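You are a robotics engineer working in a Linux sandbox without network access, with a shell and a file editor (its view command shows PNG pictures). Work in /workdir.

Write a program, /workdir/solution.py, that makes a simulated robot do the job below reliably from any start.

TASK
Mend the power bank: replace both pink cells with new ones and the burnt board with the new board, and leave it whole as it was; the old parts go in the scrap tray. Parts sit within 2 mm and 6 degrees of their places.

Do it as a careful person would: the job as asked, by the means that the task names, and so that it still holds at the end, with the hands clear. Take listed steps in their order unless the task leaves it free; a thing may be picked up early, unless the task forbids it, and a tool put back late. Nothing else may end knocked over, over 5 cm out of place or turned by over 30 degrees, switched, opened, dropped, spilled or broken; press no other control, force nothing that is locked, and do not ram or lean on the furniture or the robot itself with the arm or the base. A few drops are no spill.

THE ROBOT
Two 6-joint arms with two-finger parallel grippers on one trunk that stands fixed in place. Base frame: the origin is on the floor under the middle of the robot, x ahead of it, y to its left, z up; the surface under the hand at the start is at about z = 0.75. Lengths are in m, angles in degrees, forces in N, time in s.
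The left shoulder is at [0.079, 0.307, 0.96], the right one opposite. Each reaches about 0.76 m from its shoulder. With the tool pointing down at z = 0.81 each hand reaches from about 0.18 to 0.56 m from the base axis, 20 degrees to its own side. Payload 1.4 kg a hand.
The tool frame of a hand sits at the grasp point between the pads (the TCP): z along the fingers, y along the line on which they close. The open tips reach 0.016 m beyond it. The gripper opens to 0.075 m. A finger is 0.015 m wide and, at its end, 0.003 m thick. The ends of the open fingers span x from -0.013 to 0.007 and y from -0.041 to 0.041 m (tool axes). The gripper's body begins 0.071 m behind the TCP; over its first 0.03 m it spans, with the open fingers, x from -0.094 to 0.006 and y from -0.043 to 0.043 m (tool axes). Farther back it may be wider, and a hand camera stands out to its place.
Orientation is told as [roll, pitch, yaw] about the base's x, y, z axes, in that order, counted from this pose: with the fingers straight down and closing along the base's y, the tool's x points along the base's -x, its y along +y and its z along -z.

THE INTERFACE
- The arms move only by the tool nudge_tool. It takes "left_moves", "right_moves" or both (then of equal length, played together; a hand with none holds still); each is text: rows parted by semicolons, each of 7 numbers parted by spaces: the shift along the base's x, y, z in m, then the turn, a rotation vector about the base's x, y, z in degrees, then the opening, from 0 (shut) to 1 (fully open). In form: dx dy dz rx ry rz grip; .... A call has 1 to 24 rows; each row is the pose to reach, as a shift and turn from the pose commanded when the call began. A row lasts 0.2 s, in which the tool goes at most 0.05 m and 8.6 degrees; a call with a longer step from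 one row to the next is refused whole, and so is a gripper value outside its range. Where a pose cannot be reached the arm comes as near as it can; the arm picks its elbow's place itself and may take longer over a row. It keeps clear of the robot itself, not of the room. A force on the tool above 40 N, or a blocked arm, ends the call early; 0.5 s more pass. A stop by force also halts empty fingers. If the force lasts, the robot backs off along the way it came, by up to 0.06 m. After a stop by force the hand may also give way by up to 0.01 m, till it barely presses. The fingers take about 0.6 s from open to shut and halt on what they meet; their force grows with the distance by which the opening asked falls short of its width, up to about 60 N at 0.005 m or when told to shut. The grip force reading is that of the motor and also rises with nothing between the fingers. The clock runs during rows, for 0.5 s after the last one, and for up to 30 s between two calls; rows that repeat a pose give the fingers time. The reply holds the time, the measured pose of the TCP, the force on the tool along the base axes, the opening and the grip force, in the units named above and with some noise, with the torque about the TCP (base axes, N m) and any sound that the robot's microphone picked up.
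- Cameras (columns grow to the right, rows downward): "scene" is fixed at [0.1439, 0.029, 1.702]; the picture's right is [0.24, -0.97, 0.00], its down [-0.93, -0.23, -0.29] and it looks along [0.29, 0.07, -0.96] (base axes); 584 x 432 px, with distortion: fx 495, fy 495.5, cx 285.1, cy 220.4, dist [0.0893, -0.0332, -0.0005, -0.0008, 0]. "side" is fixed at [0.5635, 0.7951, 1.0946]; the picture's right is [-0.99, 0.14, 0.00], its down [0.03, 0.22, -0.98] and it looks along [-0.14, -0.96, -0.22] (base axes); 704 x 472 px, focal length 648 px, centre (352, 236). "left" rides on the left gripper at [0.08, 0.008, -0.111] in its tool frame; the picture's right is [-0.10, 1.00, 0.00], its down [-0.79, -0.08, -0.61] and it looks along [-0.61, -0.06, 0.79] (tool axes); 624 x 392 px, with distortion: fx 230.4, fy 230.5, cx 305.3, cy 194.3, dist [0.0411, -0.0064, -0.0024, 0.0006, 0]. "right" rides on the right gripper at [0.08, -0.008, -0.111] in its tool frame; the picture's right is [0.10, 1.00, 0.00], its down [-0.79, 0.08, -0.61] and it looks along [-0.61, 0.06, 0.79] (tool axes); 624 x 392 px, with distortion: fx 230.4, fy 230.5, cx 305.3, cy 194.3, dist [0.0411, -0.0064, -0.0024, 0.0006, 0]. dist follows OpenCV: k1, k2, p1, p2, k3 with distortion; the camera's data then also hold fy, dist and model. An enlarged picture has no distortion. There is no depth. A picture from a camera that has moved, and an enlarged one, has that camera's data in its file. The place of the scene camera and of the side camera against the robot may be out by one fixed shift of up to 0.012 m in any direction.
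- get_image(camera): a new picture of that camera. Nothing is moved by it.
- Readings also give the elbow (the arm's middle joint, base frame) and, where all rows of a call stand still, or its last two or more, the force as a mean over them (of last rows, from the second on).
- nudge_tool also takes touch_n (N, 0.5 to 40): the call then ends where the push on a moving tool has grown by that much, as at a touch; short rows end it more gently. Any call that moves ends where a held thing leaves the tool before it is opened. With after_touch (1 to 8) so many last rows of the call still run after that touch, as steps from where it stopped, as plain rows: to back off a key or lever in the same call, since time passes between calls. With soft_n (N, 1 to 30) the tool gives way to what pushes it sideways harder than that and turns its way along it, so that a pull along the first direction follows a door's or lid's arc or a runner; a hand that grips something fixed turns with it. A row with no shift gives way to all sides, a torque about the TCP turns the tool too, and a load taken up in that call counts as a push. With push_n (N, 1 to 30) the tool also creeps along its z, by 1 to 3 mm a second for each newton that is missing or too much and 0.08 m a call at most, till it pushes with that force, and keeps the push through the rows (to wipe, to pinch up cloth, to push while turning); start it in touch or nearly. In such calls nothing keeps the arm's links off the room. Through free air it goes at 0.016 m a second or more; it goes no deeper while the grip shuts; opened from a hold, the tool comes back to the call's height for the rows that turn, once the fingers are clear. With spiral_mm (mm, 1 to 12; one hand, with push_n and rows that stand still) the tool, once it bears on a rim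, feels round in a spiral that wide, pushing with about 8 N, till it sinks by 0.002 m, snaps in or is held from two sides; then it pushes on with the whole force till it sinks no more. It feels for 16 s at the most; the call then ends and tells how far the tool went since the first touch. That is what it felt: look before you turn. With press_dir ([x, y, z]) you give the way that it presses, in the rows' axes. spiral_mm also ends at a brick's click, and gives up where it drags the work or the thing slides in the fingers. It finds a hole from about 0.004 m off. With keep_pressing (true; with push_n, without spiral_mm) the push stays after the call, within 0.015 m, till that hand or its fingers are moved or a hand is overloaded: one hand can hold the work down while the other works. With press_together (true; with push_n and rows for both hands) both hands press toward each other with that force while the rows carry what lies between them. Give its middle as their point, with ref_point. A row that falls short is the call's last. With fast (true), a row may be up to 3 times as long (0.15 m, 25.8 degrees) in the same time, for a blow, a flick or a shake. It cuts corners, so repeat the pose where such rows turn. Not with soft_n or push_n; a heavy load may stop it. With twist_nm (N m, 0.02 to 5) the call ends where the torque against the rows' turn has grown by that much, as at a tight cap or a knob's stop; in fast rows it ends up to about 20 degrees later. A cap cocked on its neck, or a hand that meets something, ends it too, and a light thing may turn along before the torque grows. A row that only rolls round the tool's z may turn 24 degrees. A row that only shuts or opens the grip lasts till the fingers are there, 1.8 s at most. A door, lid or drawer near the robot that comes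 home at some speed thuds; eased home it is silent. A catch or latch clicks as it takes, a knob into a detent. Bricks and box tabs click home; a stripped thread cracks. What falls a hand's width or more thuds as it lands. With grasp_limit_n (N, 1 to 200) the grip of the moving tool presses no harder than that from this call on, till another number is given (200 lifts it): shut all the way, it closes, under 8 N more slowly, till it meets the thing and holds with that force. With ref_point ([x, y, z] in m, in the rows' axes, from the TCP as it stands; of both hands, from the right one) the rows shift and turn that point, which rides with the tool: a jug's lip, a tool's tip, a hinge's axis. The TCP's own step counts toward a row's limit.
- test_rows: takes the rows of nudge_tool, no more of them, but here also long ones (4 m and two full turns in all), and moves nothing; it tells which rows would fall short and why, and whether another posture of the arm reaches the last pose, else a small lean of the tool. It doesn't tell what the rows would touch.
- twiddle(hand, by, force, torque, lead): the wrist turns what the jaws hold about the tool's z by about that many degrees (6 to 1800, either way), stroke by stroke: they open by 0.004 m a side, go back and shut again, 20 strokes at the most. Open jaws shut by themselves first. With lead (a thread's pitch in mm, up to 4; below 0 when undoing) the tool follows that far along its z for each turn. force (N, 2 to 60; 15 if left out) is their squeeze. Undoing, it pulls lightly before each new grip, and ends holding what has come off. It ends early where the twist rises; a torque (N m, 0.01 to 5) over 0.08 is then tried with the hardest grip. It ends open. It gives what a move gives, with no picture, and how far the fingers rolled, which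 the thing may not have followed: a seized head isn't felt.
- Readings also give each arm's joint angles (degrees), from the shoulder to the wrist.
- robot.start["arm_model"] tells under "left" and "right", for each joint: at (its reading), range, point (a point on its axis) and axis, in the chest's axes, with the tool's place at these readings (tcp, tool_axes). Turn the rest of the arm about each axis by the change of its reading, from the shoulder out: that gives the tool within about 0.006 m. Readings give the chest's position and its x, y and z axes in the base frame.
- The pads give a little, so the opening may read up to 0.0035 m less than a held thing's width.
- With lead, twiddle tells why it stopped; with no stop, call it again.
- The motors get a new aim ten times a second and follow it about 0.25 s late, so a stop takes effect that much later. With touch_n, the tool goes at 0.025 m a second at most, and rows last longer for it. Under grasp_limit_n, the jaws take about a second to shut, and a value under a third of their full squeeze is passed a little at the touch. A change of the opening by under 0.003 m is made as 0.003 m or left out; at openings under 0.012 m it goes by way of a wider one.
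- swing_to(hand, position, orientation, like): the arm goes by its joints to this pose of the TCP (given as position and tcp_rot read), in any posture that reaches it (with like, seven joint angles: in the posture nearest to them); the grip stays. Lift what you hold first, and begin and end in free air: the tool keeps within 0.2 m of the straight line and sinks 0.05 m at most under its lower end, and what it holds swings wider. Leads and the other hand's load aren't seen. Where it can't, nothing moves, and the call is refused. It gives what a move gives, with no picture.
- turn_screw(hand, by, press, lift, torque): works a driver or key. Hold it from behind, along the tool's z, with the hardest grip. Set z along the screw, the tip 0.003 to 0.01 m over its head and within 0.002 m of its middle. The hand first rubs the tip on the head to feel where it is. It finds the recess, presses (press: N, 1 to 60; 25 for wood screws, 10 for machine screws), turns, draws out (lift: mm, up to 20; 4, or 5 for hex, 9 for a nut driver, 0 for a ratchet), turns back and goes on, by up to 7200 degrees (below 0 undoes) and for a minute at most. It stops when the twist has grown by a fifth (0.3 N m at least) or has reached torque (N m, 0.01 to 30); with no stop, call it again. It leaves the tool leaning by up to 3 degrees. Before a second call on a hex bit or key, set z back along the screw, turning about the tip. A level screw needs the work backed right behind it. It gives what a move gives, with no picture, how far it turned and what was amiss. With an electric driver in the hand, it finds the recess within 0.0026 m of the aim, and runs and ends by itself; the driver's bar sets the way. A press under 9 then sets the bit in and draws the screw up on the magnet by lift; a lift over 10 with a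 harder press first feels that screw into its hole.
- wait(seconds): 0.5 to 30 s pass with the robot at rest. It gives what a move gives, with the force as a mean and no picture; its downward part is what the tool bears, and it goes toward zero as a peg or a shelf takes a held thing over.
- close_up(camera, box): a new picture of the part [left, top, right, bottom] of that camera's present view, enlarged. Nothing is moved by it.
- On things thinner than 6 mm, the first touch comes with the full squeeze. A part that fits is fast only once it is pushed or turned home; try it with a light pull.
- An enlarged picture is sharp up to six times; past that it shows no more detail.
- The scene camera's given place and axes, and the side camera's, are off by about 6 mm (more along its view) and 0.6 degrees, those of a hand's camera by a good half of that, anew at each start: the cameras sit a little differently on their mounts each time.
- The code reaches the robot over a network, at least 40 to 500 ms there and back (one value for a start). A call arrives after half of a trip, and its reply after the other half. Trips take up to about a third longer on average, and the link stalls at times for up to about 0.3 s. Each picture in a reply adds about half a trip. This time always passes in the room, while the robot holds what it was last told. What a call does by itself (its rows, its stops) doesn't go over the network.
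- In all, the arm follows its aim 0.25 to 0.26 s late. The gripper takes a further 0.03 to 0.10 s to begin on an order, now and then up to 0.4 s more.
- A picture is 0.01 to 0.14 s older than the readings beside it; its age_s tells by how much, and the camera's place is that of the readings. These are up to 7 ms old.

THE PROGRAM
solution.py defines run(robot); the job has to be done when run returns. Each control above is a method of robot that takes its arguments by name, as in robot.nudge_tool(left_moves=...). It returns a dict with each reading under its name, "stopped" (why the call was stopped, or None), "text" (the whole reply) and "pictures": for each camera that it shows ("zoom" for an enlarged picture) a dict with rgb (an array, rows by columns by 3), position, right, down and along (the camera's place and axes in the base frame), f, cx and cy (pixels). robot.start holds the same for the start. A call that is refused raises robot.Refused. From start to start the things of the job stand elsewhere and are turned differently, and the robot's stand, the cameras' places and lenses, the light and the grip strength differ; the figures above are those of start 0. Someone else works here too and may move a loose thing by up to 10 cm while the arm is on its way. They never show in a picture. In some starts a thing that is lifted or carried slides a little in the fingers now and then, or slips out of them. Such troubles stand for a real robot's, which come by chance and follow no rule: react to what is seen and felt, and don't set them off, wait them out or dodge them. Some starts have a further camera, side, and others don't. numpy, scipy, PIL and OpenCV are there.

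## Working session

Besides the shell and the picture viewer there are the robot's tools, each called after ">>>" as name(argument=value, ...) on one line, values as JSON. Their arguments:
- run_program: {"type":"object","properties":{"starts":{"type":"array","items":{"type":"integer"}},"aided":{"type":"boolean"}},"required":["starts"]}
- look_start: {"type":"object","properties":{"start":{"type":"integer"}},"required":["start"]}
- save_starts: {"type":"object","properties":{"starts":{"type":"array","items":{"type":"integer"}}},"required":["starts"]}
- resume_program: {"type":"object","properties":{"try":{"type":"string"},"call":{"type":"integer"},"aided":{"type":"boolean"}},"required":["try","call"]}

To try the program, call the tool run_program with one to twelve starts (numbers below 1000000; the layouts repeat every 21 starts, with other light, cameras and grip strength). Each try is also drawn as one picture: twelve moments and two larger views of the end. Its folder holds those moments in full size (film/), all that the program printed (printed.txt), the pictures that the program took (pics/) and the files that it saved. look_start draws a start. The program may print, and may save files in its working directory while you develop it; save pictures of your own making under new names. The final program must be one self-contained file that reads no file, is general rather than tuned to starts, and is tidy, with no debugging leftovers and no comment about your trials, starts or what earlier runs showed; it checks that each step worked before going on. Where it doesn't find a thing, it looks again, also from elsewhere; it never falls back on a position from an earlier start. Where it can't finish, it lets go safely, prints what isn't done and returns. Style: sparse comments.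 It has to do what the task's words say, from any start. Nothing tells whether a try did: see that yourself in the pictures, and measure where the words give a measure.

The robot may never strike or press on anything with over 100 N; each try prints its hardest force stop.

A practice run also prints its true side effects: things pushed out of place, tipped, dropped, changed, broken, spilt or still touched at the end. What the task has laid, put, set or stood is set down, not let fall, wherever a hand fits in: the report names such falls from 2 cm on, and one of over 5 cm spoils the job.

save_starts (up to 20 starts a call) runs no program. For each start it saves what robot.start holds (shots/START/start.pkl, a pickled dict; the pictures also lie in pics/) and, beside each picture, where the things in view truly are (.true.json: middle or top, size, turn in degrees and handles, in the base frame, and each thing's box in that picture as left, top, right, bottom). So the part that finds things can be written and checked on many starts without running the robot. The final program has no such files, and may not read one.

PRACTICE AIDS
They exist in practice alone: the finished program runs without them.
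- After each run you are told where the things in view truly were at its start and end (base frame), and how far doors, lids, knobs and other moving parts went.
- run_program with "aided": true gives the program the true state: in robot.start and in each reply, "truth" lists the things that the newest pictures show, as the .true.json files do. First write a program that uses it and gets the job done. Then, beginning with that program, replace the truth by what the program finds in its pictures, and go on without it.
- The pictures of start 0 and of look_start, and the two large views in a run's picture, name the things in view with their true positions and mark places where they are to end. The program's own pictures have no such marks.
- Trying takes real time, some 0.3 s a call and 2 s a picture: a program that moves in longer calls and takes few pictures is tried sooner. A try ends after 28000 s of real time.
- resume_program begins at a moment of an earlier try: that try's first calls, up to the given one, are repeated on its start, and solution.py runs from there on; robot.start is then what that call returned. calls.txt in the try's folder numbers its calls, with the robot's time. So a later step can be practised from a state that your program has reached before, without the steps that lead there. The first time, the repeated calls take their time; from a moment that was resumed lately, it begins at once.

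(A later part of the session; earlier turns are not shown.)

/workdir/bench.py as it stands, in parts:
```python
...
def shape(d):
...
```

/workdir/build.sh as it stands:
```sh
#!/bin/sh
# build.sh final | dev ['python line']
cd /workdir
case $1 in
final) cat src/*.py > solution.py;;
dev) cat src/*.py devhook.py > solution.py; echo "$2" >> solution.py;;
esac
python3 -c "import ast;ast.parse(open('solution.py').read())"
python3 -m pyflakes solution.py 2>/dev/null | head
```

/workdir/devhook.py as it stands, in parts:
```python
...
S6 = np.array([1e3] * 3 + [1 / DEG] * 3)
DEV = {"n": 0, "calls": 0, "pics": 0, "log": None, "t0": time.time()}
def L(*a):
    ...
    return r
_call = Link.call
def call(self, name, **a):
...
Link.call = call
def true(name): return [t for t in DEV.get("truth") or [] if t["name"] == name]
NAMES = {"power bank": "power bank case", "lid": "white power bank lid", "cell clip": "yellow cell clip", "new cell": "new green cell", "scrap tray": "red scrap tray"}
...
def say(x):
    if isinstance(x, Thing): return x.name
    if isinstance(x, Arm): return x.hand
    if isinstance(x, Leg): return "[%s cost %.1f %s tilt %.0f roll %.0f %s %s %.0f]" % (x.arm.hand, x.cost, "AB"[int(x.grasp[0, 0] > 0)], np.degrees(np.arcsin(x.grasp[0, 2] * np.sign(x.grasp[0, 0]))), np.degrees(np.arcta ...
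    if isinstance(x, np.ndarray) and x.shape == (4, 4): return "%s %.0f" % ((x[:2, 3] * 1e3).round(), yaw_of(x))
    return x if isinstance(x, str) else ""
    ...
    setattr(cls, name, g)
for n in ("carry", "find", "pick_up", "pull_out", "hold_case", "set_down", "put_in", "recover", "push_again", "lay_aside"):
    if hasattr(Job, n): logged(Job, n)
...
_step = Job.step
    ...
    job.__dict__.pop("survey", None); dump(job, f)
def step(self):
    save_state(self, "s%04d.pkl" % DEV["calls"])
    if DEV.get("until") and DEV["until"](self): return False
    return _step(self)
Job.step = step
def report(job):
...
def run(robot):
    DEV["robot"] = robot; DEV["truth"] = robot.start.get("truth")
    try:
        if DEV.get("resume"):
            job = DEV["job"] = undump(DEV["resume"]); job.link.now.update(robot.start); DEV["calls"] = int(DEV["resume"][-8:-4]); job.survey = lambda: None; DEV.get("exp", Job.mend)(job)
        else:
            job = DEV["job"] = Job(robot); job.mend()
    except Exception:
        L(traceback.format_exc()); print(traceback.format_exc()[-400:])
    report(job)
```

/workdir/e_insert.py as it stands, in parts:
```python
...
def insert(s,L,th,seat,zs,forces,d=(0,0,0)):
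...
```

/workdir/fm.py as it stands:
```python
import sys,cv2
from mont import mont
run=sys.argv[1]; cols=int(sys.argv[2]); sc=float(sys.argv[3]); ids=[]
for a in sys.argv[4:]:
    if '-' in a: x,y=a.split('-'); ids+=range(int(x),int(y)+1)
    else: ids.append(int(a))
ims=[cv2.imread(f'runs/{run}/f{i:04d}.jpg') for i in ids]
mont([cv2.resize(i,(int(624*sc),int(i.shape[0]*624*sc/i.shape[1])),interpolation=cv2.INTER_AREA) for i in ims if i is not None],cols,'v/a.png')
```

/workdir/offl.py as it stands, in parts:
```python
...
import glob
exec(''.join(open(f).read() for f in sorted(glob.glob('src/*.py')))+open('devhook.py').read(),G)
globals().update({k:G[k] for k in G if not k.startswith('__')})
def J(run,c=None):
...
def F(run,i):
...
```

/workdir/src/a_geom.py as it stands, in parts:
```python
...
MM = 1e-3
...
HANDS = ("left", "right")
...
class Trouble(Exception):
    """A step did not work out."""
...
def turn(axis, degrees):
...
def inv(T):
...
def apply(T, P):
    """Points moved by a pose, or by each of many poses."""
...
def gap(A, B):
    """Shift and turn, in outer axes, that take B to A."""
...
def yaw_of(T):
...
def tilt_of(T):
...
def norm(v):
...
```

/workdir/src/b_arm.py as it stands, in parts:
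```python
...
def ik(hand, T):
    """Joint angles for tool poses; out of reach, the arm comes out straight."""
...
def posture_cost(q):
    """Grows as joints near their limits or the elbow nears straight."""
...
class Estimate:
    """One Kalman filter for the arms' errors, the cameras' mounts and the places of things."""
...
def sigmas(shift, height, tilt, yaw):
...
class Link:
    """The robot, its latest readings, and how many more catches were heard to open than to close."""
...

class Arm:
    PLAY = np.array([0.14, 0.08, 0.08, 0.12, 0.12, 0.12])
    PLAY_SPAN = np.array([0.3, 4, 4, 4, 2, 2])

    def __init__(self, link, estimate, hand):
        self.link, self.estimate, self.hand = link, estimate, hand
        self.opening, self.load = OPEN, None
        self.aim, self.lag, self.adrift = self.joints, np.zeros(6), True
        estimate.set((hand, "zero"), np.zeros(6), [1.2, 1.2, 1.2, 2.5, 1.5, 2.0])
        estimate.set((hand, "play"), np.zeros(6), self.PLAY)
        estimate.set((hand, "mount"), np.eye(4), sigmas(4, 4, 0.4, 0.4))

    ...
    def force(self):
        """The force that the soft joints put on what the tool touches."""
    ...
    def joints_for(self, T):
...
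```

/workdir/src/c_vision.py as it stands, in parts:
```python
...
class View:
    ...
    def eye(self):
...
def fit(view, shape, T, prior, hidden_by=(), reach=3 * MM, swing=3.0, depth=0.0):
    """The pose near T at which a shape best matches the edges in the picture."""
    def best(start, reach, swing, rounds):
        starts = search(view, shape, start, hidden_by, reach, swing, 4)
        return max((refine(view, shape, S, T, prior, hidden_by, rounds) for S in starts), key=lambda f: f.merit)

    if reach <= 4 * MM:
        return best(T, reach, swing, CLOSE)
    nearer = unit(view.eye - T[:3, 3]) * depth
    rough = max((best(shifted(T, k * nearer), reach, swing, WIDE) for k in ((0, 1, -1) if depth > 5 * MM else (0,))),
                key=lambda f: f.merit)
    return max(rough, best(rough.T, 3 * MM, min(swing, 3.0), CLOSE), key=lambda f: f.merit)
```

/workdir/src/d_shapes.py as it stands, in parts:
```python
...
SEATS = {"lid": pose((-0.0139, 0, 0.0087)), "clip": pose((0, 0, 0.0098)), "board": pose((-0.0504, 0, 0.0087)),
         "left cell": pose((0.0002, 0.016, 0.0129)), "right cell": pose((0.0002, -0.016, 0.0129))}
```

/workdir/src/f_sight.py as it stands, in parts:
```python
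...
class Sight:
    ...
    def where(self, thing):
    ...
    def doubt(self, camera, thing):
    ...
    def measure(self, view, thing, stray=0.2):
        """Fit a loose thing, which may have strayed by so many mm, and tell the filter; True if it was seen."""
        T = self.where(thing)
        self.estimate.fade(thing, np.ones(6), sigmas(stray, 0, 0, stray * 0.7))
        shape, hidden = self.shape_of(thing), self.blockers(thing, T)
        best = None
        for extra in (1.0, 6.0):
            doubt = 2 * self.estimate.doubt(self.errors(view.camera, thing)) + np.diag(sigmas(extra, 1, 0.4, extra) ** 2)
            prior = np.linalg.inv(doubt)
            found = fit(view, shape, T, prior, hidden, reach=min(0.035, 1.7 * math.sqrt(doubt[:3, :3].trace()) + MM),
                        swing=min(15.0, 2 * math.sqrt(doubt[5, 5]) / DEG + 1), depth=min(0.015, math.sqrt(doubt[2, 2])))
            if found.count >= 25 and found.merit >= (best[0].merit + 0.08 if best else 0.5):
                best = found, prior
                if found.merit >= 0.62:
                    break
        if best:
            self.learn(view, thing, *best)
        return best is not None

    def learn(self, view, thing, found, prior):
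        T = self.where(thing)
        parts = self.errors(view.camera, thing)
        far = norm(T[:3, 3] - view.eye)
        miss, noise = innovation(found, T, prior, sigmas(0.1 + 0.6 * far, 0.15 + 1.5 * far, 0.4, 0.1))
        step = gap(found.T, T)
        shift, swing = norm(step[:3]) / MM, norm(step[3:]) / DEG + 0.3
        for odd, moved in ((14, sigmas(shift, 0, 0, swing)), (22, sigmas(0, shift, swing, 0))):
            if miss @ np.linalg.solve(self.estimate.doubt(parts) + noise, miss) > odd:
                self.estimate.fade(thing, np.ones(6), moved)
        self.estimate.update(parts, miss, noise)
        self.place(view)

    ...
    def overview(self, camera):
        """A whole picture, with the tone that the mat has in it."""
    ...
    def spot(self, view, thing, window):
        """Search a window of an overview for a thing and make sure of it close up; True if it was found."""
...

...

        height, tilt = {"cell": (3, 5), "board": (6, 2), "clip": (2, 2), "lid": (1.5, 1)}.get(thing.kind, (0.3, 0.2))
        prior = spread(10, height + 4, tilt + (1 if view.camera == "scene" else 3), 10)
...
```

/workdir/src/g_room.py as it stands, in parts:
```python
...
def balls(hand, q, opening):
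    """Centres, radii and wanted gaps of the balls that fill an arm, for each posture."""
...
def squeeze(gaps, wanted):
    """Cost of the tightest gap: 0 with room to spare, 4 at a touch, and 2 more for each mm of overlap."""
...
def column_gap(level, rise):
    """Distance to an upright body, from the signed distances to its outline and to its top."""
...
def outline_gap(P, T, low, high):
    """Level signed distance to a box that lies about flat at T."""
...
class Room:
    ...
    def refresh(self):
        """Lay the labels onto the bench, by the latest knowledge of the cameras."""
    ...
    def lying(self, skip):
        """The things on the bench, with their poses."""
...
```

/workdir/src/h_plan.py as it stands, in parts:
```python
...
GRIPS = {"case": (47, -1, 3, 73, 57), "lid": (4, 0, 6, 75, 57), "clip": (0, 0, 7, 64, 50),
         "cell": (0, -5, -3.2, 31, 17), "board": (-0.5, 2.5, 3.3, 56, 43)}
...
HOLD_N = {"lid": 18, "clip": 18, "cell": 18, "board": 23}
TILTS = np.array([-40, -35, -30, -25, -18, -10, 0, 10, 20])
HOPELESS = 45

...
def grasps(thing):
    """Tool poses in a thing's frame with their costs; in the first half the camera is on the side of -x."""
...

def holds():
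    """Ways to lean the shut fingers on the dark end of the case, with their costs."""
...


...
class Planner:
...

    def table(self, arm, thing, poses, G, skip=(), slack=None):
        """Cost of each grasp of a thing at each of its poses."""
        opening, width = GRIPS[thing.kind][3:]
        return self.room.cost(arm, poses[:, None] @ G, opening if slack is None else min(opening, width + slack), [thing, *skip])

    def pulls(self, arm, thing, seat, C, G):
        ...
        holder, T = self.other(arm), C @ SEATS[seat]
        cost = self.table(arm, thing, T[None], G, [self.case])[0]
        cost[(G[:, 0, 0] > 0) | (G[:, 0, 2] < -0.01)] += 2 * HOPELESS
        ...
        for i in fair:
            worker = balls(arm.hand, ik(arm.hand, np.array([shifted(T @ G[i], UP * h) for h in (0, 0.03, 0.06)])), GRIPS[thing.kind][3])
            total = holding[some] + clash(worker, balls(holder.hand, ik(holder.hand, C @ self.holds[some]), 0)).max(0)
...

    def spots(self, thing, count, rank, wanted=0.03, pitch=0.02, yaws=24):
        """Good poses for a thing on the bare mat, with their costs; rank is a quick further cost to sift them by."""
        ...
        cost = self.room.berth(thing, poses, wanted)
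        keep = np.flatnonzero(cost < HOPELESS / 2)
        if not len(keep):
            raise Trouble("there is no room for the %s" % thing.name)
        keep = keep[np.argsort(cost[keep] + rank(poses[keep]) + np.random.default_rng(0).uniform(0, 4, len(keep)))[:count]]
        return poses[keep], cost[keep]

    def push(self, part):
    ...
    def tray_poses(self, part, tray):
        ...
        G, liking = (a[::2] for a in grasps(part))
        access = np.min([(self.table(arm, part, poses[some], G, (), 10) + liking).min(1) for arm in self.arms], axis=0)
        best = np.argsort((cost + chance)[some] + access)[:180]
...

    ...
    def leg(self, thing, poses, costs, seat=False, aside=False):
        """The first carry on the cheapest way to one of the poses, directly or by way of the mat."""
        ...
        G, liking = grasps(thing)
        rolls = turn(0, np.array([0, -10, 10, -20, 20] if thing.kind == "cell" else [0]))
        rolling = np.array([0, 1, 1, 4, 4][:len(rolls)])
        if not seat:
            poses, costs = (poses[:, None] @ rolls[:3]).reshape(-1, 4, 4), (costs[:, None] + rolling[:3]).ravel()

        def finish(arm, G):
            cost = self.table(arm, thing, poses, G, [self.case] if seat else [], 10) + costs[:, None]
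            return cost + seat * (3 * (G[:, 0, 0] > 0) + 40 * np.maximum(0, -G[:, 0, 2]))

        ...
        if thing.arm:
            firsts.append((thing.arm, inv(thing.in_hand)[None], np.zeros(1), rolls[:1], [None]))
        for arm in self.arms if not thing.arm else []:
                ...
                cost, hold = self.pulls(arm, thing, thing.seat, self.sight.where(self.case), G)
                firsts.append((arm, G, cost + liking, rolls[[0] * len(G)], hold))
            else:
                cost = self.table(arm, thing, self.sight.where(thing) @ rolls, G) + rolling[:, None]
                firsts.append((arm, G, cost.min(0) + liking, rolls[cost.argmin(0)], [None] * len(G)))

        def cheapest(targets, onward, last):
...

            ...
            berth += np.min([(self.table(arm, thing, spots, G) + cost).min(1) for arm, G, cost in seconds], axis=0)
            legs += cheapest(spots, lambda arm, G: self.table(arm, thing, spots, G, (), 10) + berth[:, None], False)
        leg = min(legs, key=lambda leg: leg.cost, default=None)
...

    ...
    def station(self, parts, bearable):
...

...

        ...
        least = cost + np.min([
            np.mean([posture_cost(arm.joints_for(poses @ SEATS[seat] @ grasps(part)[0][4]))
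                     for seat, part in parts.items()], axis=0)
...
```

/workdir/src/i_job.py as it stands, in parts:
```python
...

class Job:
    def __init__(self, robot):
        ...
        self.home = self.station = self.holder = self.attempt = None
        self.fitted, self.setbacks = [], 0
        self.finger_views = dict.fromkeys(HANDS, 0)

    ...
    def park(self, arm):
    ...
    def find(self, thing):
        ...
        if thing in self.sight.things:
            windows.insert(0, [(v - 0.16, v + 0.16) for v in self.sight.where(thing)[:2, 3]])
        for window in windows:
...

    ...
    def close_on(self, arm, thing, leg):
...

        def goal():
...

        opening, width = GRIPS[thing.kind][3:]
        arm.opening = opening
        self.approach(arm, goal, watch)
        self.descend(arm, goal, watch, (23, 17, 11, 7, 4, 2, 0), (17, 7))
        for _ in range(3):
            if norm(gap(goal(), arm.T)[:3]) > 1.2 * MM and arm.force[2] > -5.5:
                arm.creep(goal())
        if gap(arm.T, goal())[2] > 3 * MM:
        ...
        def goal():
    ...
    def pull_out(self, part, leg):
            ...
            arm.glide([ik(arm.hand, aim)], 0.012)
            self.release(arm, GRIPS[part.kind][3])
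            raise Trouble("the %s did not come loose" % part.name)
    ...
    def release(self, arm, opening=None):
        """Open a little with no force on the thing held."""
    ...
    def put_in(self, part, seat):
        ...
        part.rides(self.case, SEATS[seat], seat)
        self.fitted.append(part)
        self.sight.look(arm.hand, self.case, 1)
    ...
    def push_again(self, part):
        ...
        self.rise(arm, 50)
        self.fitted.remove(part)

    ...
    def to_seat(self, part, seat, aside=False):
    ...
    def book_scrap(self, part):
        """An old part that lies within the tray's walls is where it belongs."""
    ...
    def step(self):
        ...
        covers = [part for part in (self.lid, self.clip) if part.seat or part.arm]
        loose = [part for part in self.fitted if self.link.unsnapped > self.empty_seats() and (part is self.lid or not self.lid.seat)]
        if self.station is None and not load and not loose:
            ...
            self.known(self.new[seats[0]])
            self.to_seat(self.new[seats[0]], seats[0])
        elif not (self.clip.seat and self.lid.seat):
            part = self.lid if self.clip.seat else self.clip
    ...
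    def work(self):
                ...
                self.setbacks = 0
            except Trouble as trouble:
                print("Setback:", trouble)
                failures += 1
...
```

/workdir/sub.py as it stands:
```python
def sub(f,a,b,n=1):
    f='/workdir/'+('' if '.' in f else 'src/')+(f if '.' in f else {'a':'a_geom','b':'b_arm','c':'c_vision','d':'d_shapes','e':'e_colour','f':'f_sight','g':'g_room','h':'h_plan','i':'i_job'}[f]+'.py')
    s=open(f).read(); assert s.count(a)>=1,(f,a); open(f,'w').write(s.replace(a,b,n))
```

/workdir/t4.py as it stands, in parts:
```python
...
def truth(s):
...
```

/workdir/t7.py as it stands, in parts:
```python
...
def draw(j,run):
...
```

View /workdir/v/a.png

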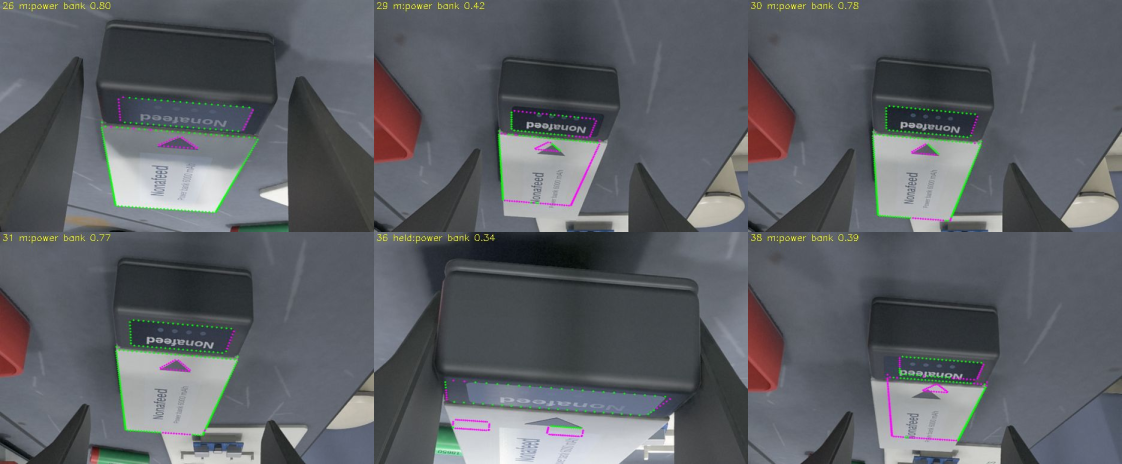

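```bash
cd /workdir; python3 - <<'EOF'
from offl import *
for c in (29,50,58,69,108,143,196):
    try: j=J('042_start8',c)
    except Exception as e: print(c,e); continue
    print(c,'case',j.sight.where(j.case)[:3,3]*1e3,'tilt %.1f'%tilt_of(j.sight.where(j.case)),'tray',j.sight.where(j.tray)[:3,3]*1e3, 'R err',j.arms[1].error,'L err',j.arms[0].error)
for i in (20,22):
  d=F('042_start8',i); v=d['v']
  print(np.sqrt(np.diag(np.linalg.inv(d['prior'])))*S6,d['reach'])
  for dep in (0,.008,.012,.02,.03):
    f=fit(v,d['full'],d['T0'],d['prior'],d['h'],d['reach'],d['swing'],dep); print(dep,round(f.merit,2),gap(f.T,d['T0'])*S6)
EOF
python3 fm.py 042_start8 2 0.8 20 22
```

```text
29 case [410.5 -91.1 750. ] tilt 0.0 tray [ 562.1 -179.8  750. ] R err [-0.7 -1.2 -0.8  1.8  1.3 -0.9] L err [0. 0. 0. 0. 0. 0.]
50 case [380.  -84.2 788.7] tilt 1.1 tray [ 559.  -176.8  749.9] R err [-0.9 -1.5 -0.4  1.8  0.9 -0.8] L err [0. 0. 0. 0. 0. 0.]
58 case [401.6 -90.7 799.9] tilt 1.2 tray [ 559.  -176.8  749.9] R err [-0.9 -1.5 -0.3  1.8  0.9 -0.8] L err [0. 0. 0. 0. 0. 0.]
69 case [409.6 -86.6 765.9] tilt 2.8 tray [ 559.2 -176.8  749.9] R err [-0.8 -1.4 -0.4  1.8  1.  -0.7] L err [0. 0. 0. 0. 0. 0.]
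108 [Errno 2] No such file or directory: 'runs/042_start8/s0108.pkl'
143 case [401.1 -93.4 750. ] tilt 0.0 tray [ 557.  -173.8  749.9] R err [-0.5 -1.6 -0.3  2.   0.8 -0.2] L err [-0.4  0.3  0.1 -3.4  0.5  0. ]
196 case [399.3 -92.3 750. ] tilt 0.2 tray [ 559.  -175.2  749.9] R err [ 0.6  0.3 -0.9  1.4  1.9  1.4] L err [-0.3 -0.   0.3 -3.9  0.7  0.4]
[43.1 30.4 31.7  2.4  4.3  3.5] 0.035
0 0.66 [18.4 31.7 -6.4  0.5  0.1  0.1]
0.008 0.87 [ 3.9 33.9 11.5  1.1 -1.5  0.5]
0.012 0.87 [ 3.9 33.9 11.5  1.1 -1.5  0.5]
0.02 0.87 [ 3.9 33.9 11.5  1.1 -1.5  0.5]
0.03 0.87 [ 3.9 33.9 11.5  1.1 -1.5  0.5]
[9.5 8.5 6.1 1.1 1.1 3.3] 0.025042397617266877
0 0.86 [-19.4  10.5  17.3   1.5  -2.4   0.1]
0.008 0.86 [-19.4  10.5  17.3   1.5  -2.4   0.1]
0.012 0.86 [-19.4  10.5  17.3   1.5  -2.4   0.1]
0.02 0.86 [-19.4  10.5  17.3   1.5  -2.4   0.1]
0.03 0.86 [-19.4  10.5  17.3   1.5  -2.4   0.1]
```

View /workdir/v/a.png

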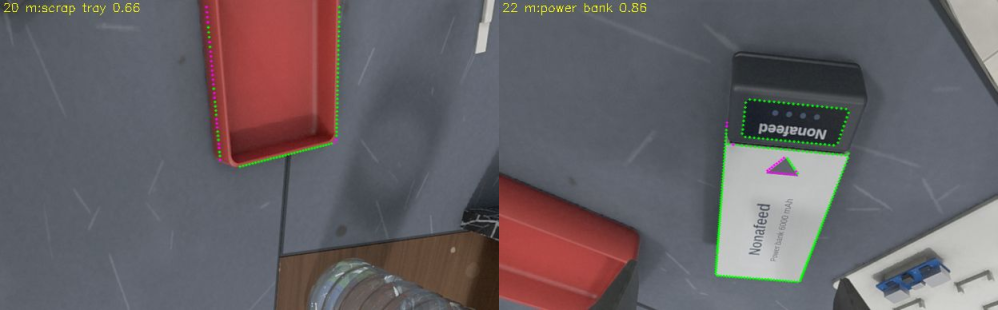

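```bash
cd /workdir; cat > e1.py <<'EOF'
from sub import sub
sub('c','''for k in ((0, 1, -1) if depth > 5 * MM else (0,))),
                key=lambda f: f.merit)''','''for k in ((0, 1, -1) if depth else (0,))),
                key=lambda f: f.merit)''')
sub('f',''', depth=min(0.015, math.sqrt(doubt[2, 2])))''',''', depth=depth)''')
sub('f','for extra in (1.0, 6.0):','for extra, depth in ((1.0, 0.0), (6.0, 12 * MM)):')
sub('f','if found.merit >= 0.62:','if found.merit >= (0.62 if math.sqrt(doubt[2, 2]) < 4 * MM else 0.8):')
sub('f','''        for odd, moved in ((14, sigmas(shift, 0, 0, swing)), (22, sigmas(0, shift, swing, 0))):
            if miss @ np.linalg.solve(self.estimate.doubt(parts) + noise, miss) > odd:
                self.estimate.fade(thing, np.ones(6), moved)
''','''        arm = {(view.camera, "zero"): Arm.ZERO / 2} if view.camera in HANDS else {}
        # A surprise is put down to the thing having slid, else to the arm, else to the thing having tipped.
        for doubts in ({}, {thing: sigmas(shift, 0, 0, swing)}, {thing: sigmas(2, 3, 2, 1), **arm},
                       {thing: sigmas(shift, shift / 2, swing, swing), **arm}):
            extra = sum(parts[key] * sigma ** 2 @ parts[key].T for key, sigma in doubts.items())
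            if miss @ np.linalg.solve(self.estimate.doubt(parts) + extra + noise, miss) < (22 if doubts else 14):
                break
        for key, sigma in doubts.items():
            self.estimate.fade(key, np.ones(6), sigma)
''')
sub('b','''class Arm:
''','''class Arm:
    ZERO = np.array([1.2, 1.2, 1.2, 2.5, 1.5, 2.0])
''')
sub('b','np.zeros(6), [1.2, 1.2, 1.2, 2.5, 1.5, 2.0])','np.zeros(6), self.ZERO)')
sub('f','{"cell": (3, 5),','{"cell": (3, 2),')
sub('devhook.py','''_call = Link.call''','''_fade = Estimate.fade
def fade(self, key, keep, sigma):
    if DEV.get("robot") and sys._getframe(1).f_code.co_name == "learn": L("    surprise", getattr(key, "name", key), sigma * (S6 if isinstance(key, Thing) else 1))
    _fade(self, key, keep, sigma)
Estimate.fade = fade
_call = Link.call''')
EOF
python3 e1.py; ./build.sh dev 'DEV["keep"]=1'; ./lg 042_start38 1 200 | grep -n -A12 "c332" | head -50; python3 - <<'EOF'
from offl import *
j=J('042_start38',332)
for t in j.sight.things: print(t.name,t.seat,(j.sight.where(t)[:3,3]*1e3).round(),round(yaw_of(j.sight.where(t))))
EOF
ls runs/042_start38 | grep -v "^[fs][0-9]"; cat t7.py | head -30
```

```text
85:PICK_UP c332 new cell [left cost 57.7 A tilt -40 roll 20 last [388. 110.] 38]
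86-  way right cost 0.0 top 368
87-  way left cost 0.0 top 367
88-  down [-3.9 1.7 19.2 0.3 1.1 1.6] q [ 20. 75. 37. 29. 74. -47.] F [ 6. -4.8 -7.4]
89-  !! c348 the fingers do not get down beside the new cell
90-RECOVER c348
91-PICK_UP c351 new cell [left cost 64.0 A tilt -40 roll 20 last [388. 110.] 38]
92-  way left cost 0.1 top 380
93-  down [-1.3 2.4 19.6 0.9 0.8 1. ] q [ 20. 74. 40. 26. 74. -48.] F [ 5.2 -3.6 -6.4]
94-  !! c366 the fingers do not get down beside the new cell
95-RECOVER c366
96-PICK_UP c369 new cell [left cost 71.8 A tilt -40 roll 20 last [388. 110.] 38]
97-  way left cost 0.1 top 380
lid None [541. -60. 749.] 45
cell clip None [481. 183. 750.] 60
pink cell None [ 643. -127.  757.] 32
pink cell None [ 664. -158.  757.] 32
burnt board board [338.  91. 759.] 38
power bank None [378. 123. 750.] 38
scrap tray None [ 639. -146.  743.] 121
new cell left cell [368. 135. 763.] 38
new cell None [680.  29. 759.] -69
new board None [493.  21. 764.] -46
calls.txt
film
film.png
log.txt
pics
printed.txt
solution.py
# charts from the survey pictures of earlier runs
from offl import *
import sys,t4
def load(run):
    j=J(run); j.room.charts=[]; s=j.sight; now=dict(j.link.now)
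    fs=[f for f in sorted(glob.glob(f'runs/{run}/pics/*.png')) if 'zoom' not in f and 'side' not in f and 0<int(f.split('/')[-1][:3])<35][:5]
    for f in fs:
        d=json.load(open(f[:-3]+'json')); d['rgb']=cv2.imread(f)[:,:,::-1]; cam=f.split('_')[-1][:-4]; v=View(d,cam)
        j.link.now.update(now)
        if cam!='scene':
            R=v.given@inv(s.lenses[cam].T); j.link.now[cam+'_position']=R[:3,3]; j.link.now[cam+'_tcp_rot']=Rotation.from_matrix((R@DOWN)[:3,:3]).as_euler('xyz',degrees=True)
        s.snap=lambda c,v=v: s.place(v)
        j.room.chart(s.overview(cam))
    j.link.now.update(now); del s.snap
    t=time.time(); j.room.refresh(); print('%d %.1f'%(len(fs),time.time()-t),end='; '); return j
def draw(j,run):
    r=j.room; g=r.labelled(0); g=np.where(g[0]==UNSEEN,g.min(0),g[0]); im=np.array([(120,120,120),(255,255,255),(0,160,255),(0,0,0)],np.uint8)[g]
    im[r.layers[1][0]<0]=(0,0,220); im[(r.bare>0)]=(110,170,110)
    im=np.ascontiguousarray(im); px=lambda p:(int((p[1]+.64)/STEP),int((p[0]-.1)/STEP))
    for t in t4.truth(int(run.split('start')[1])%21):
        if t['name'] in('screen warmer','large water bottle','white spares tray','power bank case','red scrap tray','new green cell'):
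            T=flat(*t['centre'],t['yaw']); a,b=np.array(t['size'][:2])/2
            cv2.polylines(im,[np.array([px(p) for p in apply(T,[(a,b,0),(-a,b,0),(-a,-b,0),(a,-b,0)])])],True,(255,0,0),1)
    if r.bottle is not None: cv2.circle(im,px(r.bottle),11,(255,0,255),2)
    im=np.ascontiguousarray(im[::-1,::-1]); cv2.putText(im,run,(2,195),0,.4,(0,255,255)); return im
if __name__=='__main__':
    from mont import mont
    mont([draw(load(r),r) for r in sys.argv[1:]],4,'v/a.png')
```

```bash
cd /workdir; ls runs/042_start38/film | head -20; python3 - <<'EOF'
from offl import *
import t7,t4
j=J('042_start38',332); j.room.refresh()
im=t7.draw(j,'042_start38'); 
a=cv2.imread(sorted(glob.glob('runs/042_start38/pics/*scene.png'))[1])
im=cv2.resize(im,None,fx=2.16,fy=2.16,interpolation=cv2.INTER_NEAREST)
cv2.imwrite('v/a.png',np.hstack([im[:432],a]))
for t in t4.truth(38): print(t['name'],np.round(t['centre'],3),t['size'],t['yaw'])
EOF
```

```text
00_0s.png
01_19s.png
02_63s.png
03_89s.png
04_127s.png
05_161s.png
06_226s.png
07_285s.png
08_395s.png
09_489s.png
10_642s.png
11_695s.png
power bank case [0.6 0.1 0.8] [0.132, 0.058, 0.027] -47.0
new board [0.5 0.  0.8] [0.022, 0.046, 0.008] -45.0
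new green cell [0.3 0.  0.8] [0.065, 0.018, 0.018] -43.0
new green cell [0.7 0.  0.8] [0.065, 0.018, 0.018] -68.0
white power bank lid [0.5 0.1 0.8] [0.104, 0.058, 0.018] -47.0
burnt board [0.5 0.2 0.8] [0.022, 0.046, 0.008] -47.0Traceback (most recent call last):
  File "<stdin>", line 8, in <module>
KeyError: 'centre'
```

View /workdir/v/a.png

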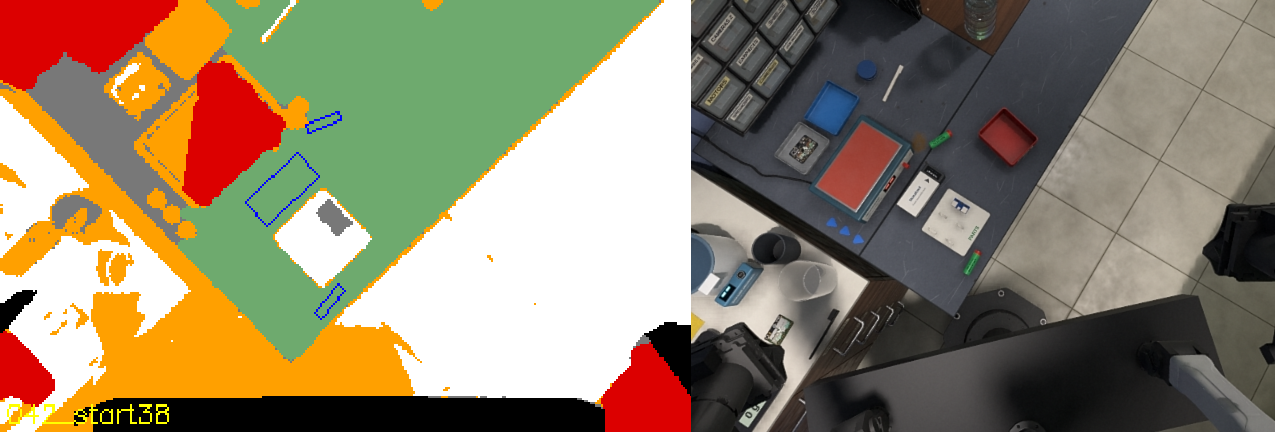

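```bash
cd /workdir; cat > e1.py <<'EOF'
from sub import sub
sub('h','''TILTS = np.array([-40, -35, -30, -25, -18, -10, 0, 10, 20])
''','''TILTS = np.array([-45, -40, -35, -30, -25, -18, -10, 0, 10, 20])
ROLLS, SKEWS = np.array([0, -10, 10, -20, 20]), (0, -15, 15, -30, 30, -45, 45)
''')
sub('h','''def holds():''','''def gape(thing, skew=0.0):
    """The opening to come in with; a cell that lies askew between the fingers needs more."""
    return GRIPS[thing.kind][3] + 0.65 * abs(skew)


def ajar(thing):
    """The opening to let go with."""
    return min(gape(thing), GRIPS[thing.kind][4] + 10)


def holds():''')
sub('h','''    def table(self, arm, thing, poses, G, skip=(), slack=None):
        """Cost of each grasp of a thing at each of its poses."""
        opening, width = GRIPS[thing.kind][3:]
        return self.room.cost(arm, poses[:, None] @ G, opening if slack is None else min(opening, width + slack), [thing, *skip])
''','''    def table(self, arm, thing, poses, G, opening=None, skip=()):
        """Cost of each grasp of a thing at each of its poses."""
        return self.room.cost(arm, poses[:, None] @ G, opening or gape(thing), [thing, *skip])

    def picks(self, arm, thing, G):
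        """Cost of picking a loose thing up with each grasp, and how the fingers best turn it as they close."""
        T = self.sight.where(thing)
        rolls, skews = (ROLLS, SKEWS) if thing.kind == "cell" else (ROLLS[:1], SKEWS[:1])
        turns = np.array([turn(2, skew) @ turn(0, rolls) for skew in skews])
        cost = np.vstack([self.table(arm, thing, T @ some, G, gape(thing, skew)) + (skew / 12) ** 2 + (rolls[:, None] / 10) ** 2
                          for skew, some in zip(skews, turns)])
        return cost.min(0), turns.reshape(-1, 4, 4)[cost.argmin(0)]
''')
sub('h','self.table(arm, thing, T[None], G, [self.case])[0]','self.table(arm, thing, T[None], G, skip=[self.case])[0]')
sub('h','for h in (0, 0.03, 0.06)])), GRIPS[thing.kind][3])','for h in (0, 0.03, 0.06)])), gape(thing))')
sub('h','self.table(arm, part, poses[some], G, (), 10)','self.table(arm, part, poses[some], G, ajar(part))')
sub('h','''        rolls = turn(0, np.array([0, -10, 10, -20, 20] if thing.kind == "cell" else [0]))
        rolling = np.array([0, 1, 1, 4, 4][:len(rolls)])
        if not seat:
            poses, costs = (poses[:, None] @ rolls[:3]).reshape(-1, 4, 4), (costs[:, None] + rolling[:3]).ravel()
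''','''        if thing.kind == "cell" and not seat:
            poses, costs = (poses[:, None] @ turn(0, ROLLS[:3])).reshape(-1, 4, 4), (costs[:, None] + (0, 1, 1)).ravel()
''')
sub('h','cost = self.table(arm, thing, poses, G, [self.case] if seat else [], 10) + costs[:, None]','cost = self.table(arm, thing, poses, G, ajar(thing), [self.case] if seat else []) + costs[:, None]')
sub('h','np.zeros(1), rolls[:1], [None]))','np.zeros(1), [None], [None]))')
sub('h','firsts.append((arm, G, cost + liking, rolls[[0] * len(G)], hold))','firsts.append((arm, G, cost + liking, [np.eye(4)] * len(G), hold))')
sub('h','''                cost = self.table(arm, thing, self.sight.where(thing) @ rolls, G) + rolling[:, None]
                firsts.append((arm, G, cost.min(0) + liking, rolls[cost.argmin(0)], [None] * len(G)))
''','''                cost, roll = self.picks(arm, thing, G)
                firsts.append((arm, G, cost + liking, roll, [None] * len(G)))
''')
sub('h','self.table(arm, thing, spots, G, (), 10) + berth','self.table(arm, thing, spots, G, ajar(thing)) + berth')
sub('h','grasps(part)[0][4]','grasps(part)[0][5]')
sub('i','''        opening, width = GRIPS[thing.kind][3:]
        arm.opening = opening
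''','''        opening, width = gape(thing, yaw_of(leg.roll)), GRIPS[thing.kind][4]
        arm.opening = opening
''')
sub('i','self.release(arm, GRIPS[part.kind][3])','self.release(arm, gape(part))')
sub('devhook.py','''"[%s cost %.1f %s tilt %.0f roll %.0f %s''','''"[%s cost %.1f %s tilt %.0f roll %s %s''')
sub('devhook.py','np.degrees(np.arctan2(x.roll[2, 1], x.roll[1, 1])),','"" if x.roll is None else "%.0f/%.0f" % (np.degrees(np.arctan2(x.roll[2, 1], x.roll[2, 2])), yaw_of(x.roll)),')
EOF
python3 e1.py; cat > t12.py <<'EOF'
from offl import *
j=J('042_start38',332); j.room.refresh(); p=j.planner
th=j.new['right cell']; Gr,lk=grasps(th)
for arm in j.arms:
    c,r=p.picks(arm,th,Gr); print(arm.hand,c[:10],c[10:]); print([ (round(np.degrees(np.arctan2(x[2,1],x[2,2]))),round(yaw_of(x))) for x in r[:10]])
t=time.time(); leg=p.leg(th,(j.sight.where(j.case)@SEATS['right cell'])[None],np.zeros(1),True); print(say(leg),time.time()-t)
T=j.sight.where(th)@leg.roll@leg.grasp; print(leg.arm.joints_for(T),posture_cost(leg.arm.joints_for(T)))
# without the lid
j.lid.lost=True
for arm in j.arms:
    c,r=p.picks(arm,th,Gr); print(arm.hand,c[:10],c[10:]); print([ (round(np.degrees(np.arctan2(x[2,1],x[2,2]))),round(yaw_of(x))) for x in r[:10]])
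EOF
python3 t12.py
```

```text
left [  8.2   8.5 104.4 160.7 160.7 160.7 160.7 161.2 162.3 164.5] [176.1 175.8 175.7 175.7 172.5 170.2 168.9 167.6 167.  166.9]
[(10, 30), (20, 15), (20, 15), (0, 0), (0, 0), (0, 0), (0, 0), (0, 0), (10, 0), (10, -15)]
right [155.6 155.6 155.6 155.6 155.1 154.4 154.1 154.  154.  154. ] [117.4 154.  154.  154.  154.  154.  154.  154.  154.1 154.4]
[(0, 15), (0, 15), (0, 15), (0, 15), (0, 0), (0, 0), (0, 0), (0, 0), (0, 0), (0, 0)]
[left cost 11.0 A tilt -40 roll 20/15 last [388. 110.] 38] 1.4045228958129883
[ 22.7  74.6  43.4  19.6  83.7 -33.6] 1.2051505740685058
left [  8.2   8.5 104.4 160.7 160.7 160.7 160.7 161.2 162.3 164.5] [176.1 175.8 175.7 175.7 172.5 170.2 168.9 167.6 167.  166.9]
[(10, 30), (20, 15), (20, 15), (0, 0), (0, 0), (0, 0), (0, 0), (0, 0), (10, 0), (10, -15)]
right [155.6 155.6 155.6 155.6 155.1 154.4 154.1 154.  154.  154. ] [117.4 154.  154.  154.  154.  154.  154.  154.  154.1 154.4]
[(0, 15), (0, 15), (0, 15), (0, 15), (0, 0), (0, 0), (0, 0), (0, 0), (0, 0), (0, 0)]
```

```bash
cd /workdir; cat > e1.py <<'EOF'
from sub import sub
sub('h','''    def spots(self, thing, count''','''    def hindrance(self, thing, poses, spare):
        """Cost of a thing at each of these poses being in the way of the easiest grasp of a spare part."""
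        G, liking = grasps(spare)
        costs, rolls = (np.array(v) for v in zip(*(self.picks(arm, spare, G) for arm in self.arms)))
        i, k = np.unravel_index((costs + liking).argmin(), costs.shape)
        hand = self.arms[i].hand
        P, radius, wanted = balls(hand, ik(hand, self.sight.where(spare) @ rolls[i, k] @ G[k]), gape(spare))
        P, low, high = apply(np.linalg.inv(poses), P), thing.shape.low, thing.shape.high
        gaps = column_gap(outline_gap(P, np.eye(4), low, high), P[..., 2] - high[2]) - radius
        return np.minimum(squeeze(gaps, wanted), 8)

    def spots(self, thing, count''')
sub('h','''        keep = np.flatnonzero(cost < HOPELESS / 2)
        if not len(keep):
            raise Trouble("there is no room for the %s" % thing.name)
        keep = keep[np.argsort(cost[keep] + rank(poses[keep]) + np.random.default_rng(0).uniform(0, 4, len(keep)))[:count]]
        return poses[keep], cost[keep]
''','''        poses, cost = poses[cost < HOPELESS / 2], cost[cost < HOPELESS / 2]
        if not len(poses):
            raise Trouble("there is no room for the %s" % thing.name)
        for other, _ in self.room.lying([thing]):
            if other.kind in ("cell", "board") and not other.base:
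                cost += self.hindrance(thing, poses, other)
        keep = np.argsort(cost + rank(poses) + np.random.default_rng(0).uniform(0, 4, len(cost)))[:count]
        return poses[keep], cost[keep]
''')
sub('i','''            if norm(gap(goal(), arm.T)[:3]) > 1.2 * MM and arm.force[2] > -5.5:
''','''            miss = gap(goal(), arm.T) / MM
            if (norm(miss[:2]) > 1.5 or abs(miss[2]) > 1.2) and arm.force[2] > -5.5:
''')
sub('i','''            self.to_seat(self.new[seats[0]], seats[0])
''','''            if self.to_seat(self.new[seats[0]], seats[0]):
                self.inspect_tray()
''')
sub('i','''    def step(self):''','''    def inspect_tray(self):
        """See where the old parts have come to rest; cells roll."""
        for arm in self.arms:
            self.park(arm)
        view = self.sight.overview("scene")
        for part in self.old.values():
            if part.base is self.tray and self.sight.spot(view, part, around(self.sight.where(part), 0.05)):
                self.book_scrap(part)

    def step(self):''')
sub('i','''windows.insert(0, [(v - 0.16, v + 0.16) for v in self.sight.where(thing)[:2, 3]])''','''windows.insert(0, around(self.sight.where(thing), 0.16))''')
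sub('i','''class Job:''','''def around(T, reach):
    return [(v - reach, v + reach) for v in T[:2, 3]]


class Job:''')
sub('i','self.fitted.append(part)','self.pushable += [part, part]')
sub('i','self.fitted.remove(part)','self.pushable.remove(part)')
sub('i','self.fitted, self.setbacks','self.pushable, self.setbacks')
sub('i','for part in self.fitted if','for part in self.pushable if')
sub('i','''        except Trouble as trouble:
            print("Giving up:", trouble)''','''        except Exception as trouble:
            print("Giving up:", trouble)''')
sub('devhook.py','''    return _step(self)
''','''    try: return _step(self)
    except Trouble: raise
    except Exception: L(traceback.format_exc()); raise
''')
sub('devhook.py','job.survey = lambda: None;','job.survey = lambda: None; job.__dict__.setdefault("pushable", []);')
sub('devhook.py','"push_again", "lay_aside"','"push_again", "lay_aside", "inspect_tray"')
sub('devhook.py','''def true(name):''','''_book = Job.book_scrap
def book(self, part): _book(self, part); L("  booked", part.name, part.base is self.tray, part.base and (part.offset[:3, 3] * 1e3).round())
Job.book_scrap = book
def true(name):''')
EOF
python3 e1.py; python3 t12.py | sed -n 5,6p; ./build.sh dev 'DEV["keep"]=1; DEV["resume"]="/workdir/runs/042_start38/s0332.pkl"'; sed -n '/^def candidates/,$p' src/e_colour.py
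```

```text
[left cost 11.0 A tilt -40 roll 20/15 last [388. 110.] 38] 1.3246021270751953
[ 22.7  74.6  43.4  19.6  83.7 -33.6] 1.2051505740685058
def candidates(view, shape, z, window, count=14):
    """The level poses in a window of the bench at which a view shows a shape's colours best."""
    step = 2 * MM if norm(shape.high - shape.low) < 0.09 else 3 * MM
    P = grid(*window, z + 0.8 * shape.high[2], step)
    yaws = np.arange(0, 360, 10)
    score = np.ones((len(yaws),) + P.shape[:2], np.float32)
    shares = hue_shares(shape)
    for hue, share in shares.items():
        image, paint = hue_at(view, hue, P), [p for p in shape.paint if p[0] == hue]
        main = hue == max(shares, key=shares.get)
        for i, yaw in enumerate(yaws):
            match = cv2.filter2D(image, -1, stencil(paint, yaw, step, main), borderType=cv2.BORDER_CONSTANT)
            score[i] *= (np.maximum(match, 0) + (0 if main else 0.1)) ** share
    tops = np.argwhere((score == ndimage.maximum_filter(score, (9, 9, 9), mode=("wrap", "nearest", "nearest"))) & (score > 0.22))
    tops = tops[np.argsort(-score[tuple(tops.T)])[:count]]
    return [flat(*P[i, j, :2], z, yaws[k]) for k, i, j in tops]


def painted(view, shape, T):
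    """How well a view bears out a shape's paint at T."""
    total, shares = 1.0, hue_shares(shape)
    for hue, share in shares.items():
        P = np.vstack([grid(np.multiply(x, MM), np.multiply(y, MM), 0.7 * shape.high[2], 1.5 * MM).reshape(-1, 3)
                       for name, x, y in shape.paint if name == hue])
        total *= max(hue_at(view, hue, apply(T, P)[None]).mean(), 0.25 * (share < max(shares.values()))) ** share
    return total


def bottle_votes(view, ground):
    """For each place on the bench: how much a bottle's label, blue over green, shows above it."""
    towards = np.arctan2(*np.moveaxis((view.eye - ground)[..., 1::-1], -1, 0))
    votes = 0
    for a in np.linspace(-0.9, 0.9, 7):
        P = ground + 0.04 * np.stack([np.cos(towards + a), np.sin(towards + a), 0 * towards], -1)
        votes += np.minimum(hue_at(view, "blue", P + 0.193 * UP), hue_at(view, "green", P + 0.168 * UP)) / 7
    return votes
```

>>> resume_program(try="042_start38", call=332, aided=true)

```text
start 38: the program ran to its end; ended at 984 s after 297 calls; force stops 0; side effects: none; picture: runs/044_start38/film.png
truly, at the start (base frame, m): power bank case middle [0.55, 0.117, 0.763], turned -47.0 degrees; new board middle [0.489, 0.03, 0.766], turned -45.0 degrees; new green cell middle [0.342, 0.031, 0.759], turned -43.0 degrees; new green cell middle [0.675, 0.042, 0.759], turned -68.0 degrees; white power bank lid middle [0.541, 0.128, 0.768], turned -47.0 degrees; burnt board middle [0.516, 0.155, 0.763], turned -47.0 degrees; scrap tray top [0.638, -0.13, 0.754], turned -57.0 degrees; clear beaker middle [0.382, 0.389, 0.853], turned -45.0 degrees; antistatic brush middle [0.26, 0.401, 0.804], turned -41.0 degrees; blue opening pick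 middle [0.462, 0.3, 0.75], turned -36.0 degrees; grey tool pot middle [0.467, 0.453, 0.84], turned -45.0 degrees; blue opening pick middle [0.49, 0.328, 0.75], turned -55.0 degrees; blue opening pick middle [0.518, 0.357, 0.75], turned -50.0 degrees; white spares tray middle [0.453, 0.049, 0.756], turned -45.0 degrees; water-damaged green board middle [0.29, 0.495, 0.802], turned -41.0 degrees; bath start key middle [0.428, 0.532, 0.85], slid to -0.0 (shut 0.0, open 0.002)
truly, at the end (base frame, m): power bank case middle [0.561, 0.121, 0.763], turned -46.0 degrees; new board middle [0.526, 0.158, 0.763], turned -46.0 degrees; new green cell middle [0.573, 0.133, 0.763], turned -45.0 degrees; new green cell middle [0.55, 0.11, 0.763], turned -45.0 degrees; white power bank lid middle [0.552, 0.131, 0.768], turned -46.0 degrees; pink cell middle [0.646, -0.109, 0.763], turned 33.0 degrees; pink cell middle [0.672, -0.143, 0.763], turned 33.0 degrees; burnt board middle [0.618, -0.146, 0.758], turned 33.0 degrees; scrap tray top [0.639, -0.13, 0.754], turned -57.0 degrees; clear beaker middle [0.382, 0.389, 0.853], turned -45.0 degrees; antistatic brush middle [0.26, 0.401, 0.804], turned -41.0 degrees; water-damaged green board middle [0.29, 0.495, 0.802], turned -41.0 degrees; grey tool pot middle [0.467, 0.453, 0.84], turned -45.0 degrees; bath start key middle [0.428, 0.532, 0.85], slid to -0.0 (shut 0.0, open 0.002); bath lid middle [0.466, 0.607, 0.915], turned to -0.0 degrees (shut 0.0, open 105.0); kitchen scale middle [0.198, 0.622, 0.809], turned -45.0 degrees
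truly, parts that move: bath start key slides from 0 (shut) to 2 (open) mm: -0 at the start, -0 to -0 on the way, -0 at the end; bath lid turns from 0 (shut) to 105 (open) degrees: -0 at the start, -0 to -0 on the way, -0 at the end; warmer switch slides from 0 (shut) to 16 (open) mm: -0 at the start, -0 to -0 on the way, -0 at the end
The power bank is mended.
troubles 0 calls 629 pics 79 real 582 cpu 40
```

```bash
cd /workdir; grep -v "^    wait\|  way" runs/044_start38/log.txt | cut -c1-130 | head -48; grep -n "surprise\|booked\|held:power" runs/044_start38/log.txt; ./build.sh final; cp solution.py snap/final_045.py
```

```text
PICK_UP c332 new cell [left cost 11.0 A tilt -40 roll 20/15 last [388. 110.] 38]
    f1 l m:new cell 0.87 88 [-2. -1.2 2. 1. 0.3 -0.4]
    f2 l m:new cell 0.86 102 [-0.3 0. 0.4 0.1 0.2 0. ]
    f3 l m:new cell 0.80 101 [-0.2 1.1 0.3 0.3 -0. 0.3]
    f4 l m:new cell 0.74 100 [-0.4 -0.3 -0.1 -0.4 1.7 0.2]
    f5 l m:new cell 0.67 91 [-0.4 0.1 0.1 -1. 2.9 0.2]
  down [-0.2 0.2 1.7 -0.1 -0. -0.1] q [ 23. 76. 39. 24. 83. -34.] F [ 0. 0.1 -0.2]
  grip 0 -> 16.7
    f6 l held:new cell 0.74 61 [ 0. -0.5 -1.7 -0.5 0.1 -4.1]
PUT_IN c358 new cell right cell
    f7 l held:new cell 0.76 50 [ 0.9 -0.1 -1.6 0.6 -1.2 -3.5]
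    f8 l m:power bank 0.72 314 [ 1.8 -0.4 1.8 0.2 -0. -0.5]
    f9 l held:new cell 0.75 50 [ 1. 0.2 -1.5 0.6 -1.1 -3.3]
    f10 l m:power bank 0.74 341 [ 0. -0.2 0.4 0.2 -0.2 -0.1]
    f11 l held:new cell 0.76 50 [ 0.7 -0.1 -1. 0.6 -1.1 -3.2]
    f12 l m:power bank 0.71 330 [ 0.5 0.3 0.5 0.2 -0.2 0.1]
    f13 l held:new cell 0.69 45 [ 0.4 -0.9 -0.8 0.5 -0.8 -3.2]
    f14 l m:power bank 0.73 317 [-0.1 -0.6 0.2 0.1 -0.1 -0. ]
  down [ 1.9 -1.1 3.5 -0.4 -0.7 -0.2] q [ 42. 34. 111. 31. 129. 83.] F [ 1.7 0.4 -4.4]
  press 6 [ 2.1 -1.1 3.7 -0.4 -0.7 -0.2] -> [ 1.3 -1.2 2.8 -0.4 -0.5 -0.2] over 19
  press 12 [ 1.3 -1.2 2.8 -0.4 -0.5 -0.2] -> [-0.1 -0.4 -0.5 -0.1 -0.2 -0.2] over 36
  >> c378 nudge_tool  heard: snap
  press 18 [-0.1 -0.4 -0.5 -0.1 -0.2 -0.2] -> [-0.5 -0. -2.7 0.1 -0. -0.2] over 56
  grip 26 -> 26.2
    f15 l m:power bank 0.64 326 [ 1.7 0.9 -0.5 -0.2 0.4 0.6]
    f16 l m:power bank 0.73 385 [0.8 0.8 0.8 0.1 0.5 0.1]
   TRUE [-0.  0.  0.] yaw 0 tilt 11
INSPECT_TRAY c387
    f17 s spot:pink cell 0.38 61 [ 1. 7.1 13.9 -0.1 0.2 1.3]
    f18 s spot:pink cell 0.60 82 [-6.3 3.6 14.1 -1. 1.7 0.6]
    f19 s spot:pink cell 0.60 82 [ 1.6 7.6 14.4 -1. 1.6 0.6]
  booked pink cell True [ 16. -22. 18.]
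    f20 s spot:pink cell 0.81 98 [-9.3 4. 20.7 -0.9 1.6 1.3]
    f21 s spot:pink cell 0.55 76 [-1.7 7.5 20.2 -0.5 0.8 1.7]
    f22 s spot:pink cell 0.55 76 [-9.7 3.5 20. -0.5 0.8 1.7]
  booked pink cell True [-25. -24. 20.]
PULL_OUT c391 burnt board [right cost 0.9 A tilt -25 roll 0/0 last [ 608. -165.] 32]
HOLD_CASE c391 left [52.  3.] 120 
    f23 l m:power bank 0.77 417 [ 0. 0.7 0.5 0.4 0.1 -0.3]
    f24 l m:power bank 0.75 403 [-0.4 0.7 0.2 0.5 0.4 0.1]
  down [ 0.5 -0.1 -1.6 -0.1 -0.2 -0.2] q [ 11. 50. 81. 56. 65. -10.] F [-0.3 -0.9 -2.3]
  press 23  -> [ 1.1 1.7 -2.9 0.6 -0.5 -0.2] over 63
    f25 r m:power bank 0.84 549 [-2.9 -0.4 0.5 0.3 0.3 0.6]
    f26 r m:power bank 0.77 502 [-0.6 0.2 -0.6 0.1 0.3 0.1]
    f27 r m:power bank 0.77 503 [-0.3 -0.4 -0.3 0.1 0.3 -0.1]
    f28 r m:power bank 0.72 479 [ 0.3 -0.8 -0.4 0.1 0.3 -0.1]
  down [-2. 0.2 -1.4 -0.1 0.5 -0. ] q [57. 43. 92. 19. 96. 17.] F [ 0.8 0.6 -1.8]
  grip 0 -> 42.6
39:  booked pink cell True [ 16. -22. 18.]
43:  booked pink cell True [-25. -24. 20.]
111:  booked pink cell True [ 15. -21. 15.]
115:  booked pink cell True [-25. -22. 20.]
151:    surprise lid [5. 5. 0. 0. 0. 2.]
153:    surprise lid [4. 4. 0. 0. 0. 0.7]
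195:    f101 l held:power bank 0.77 141 [-0. 0.4 -0.2 -0.1 0. -0.6]
```

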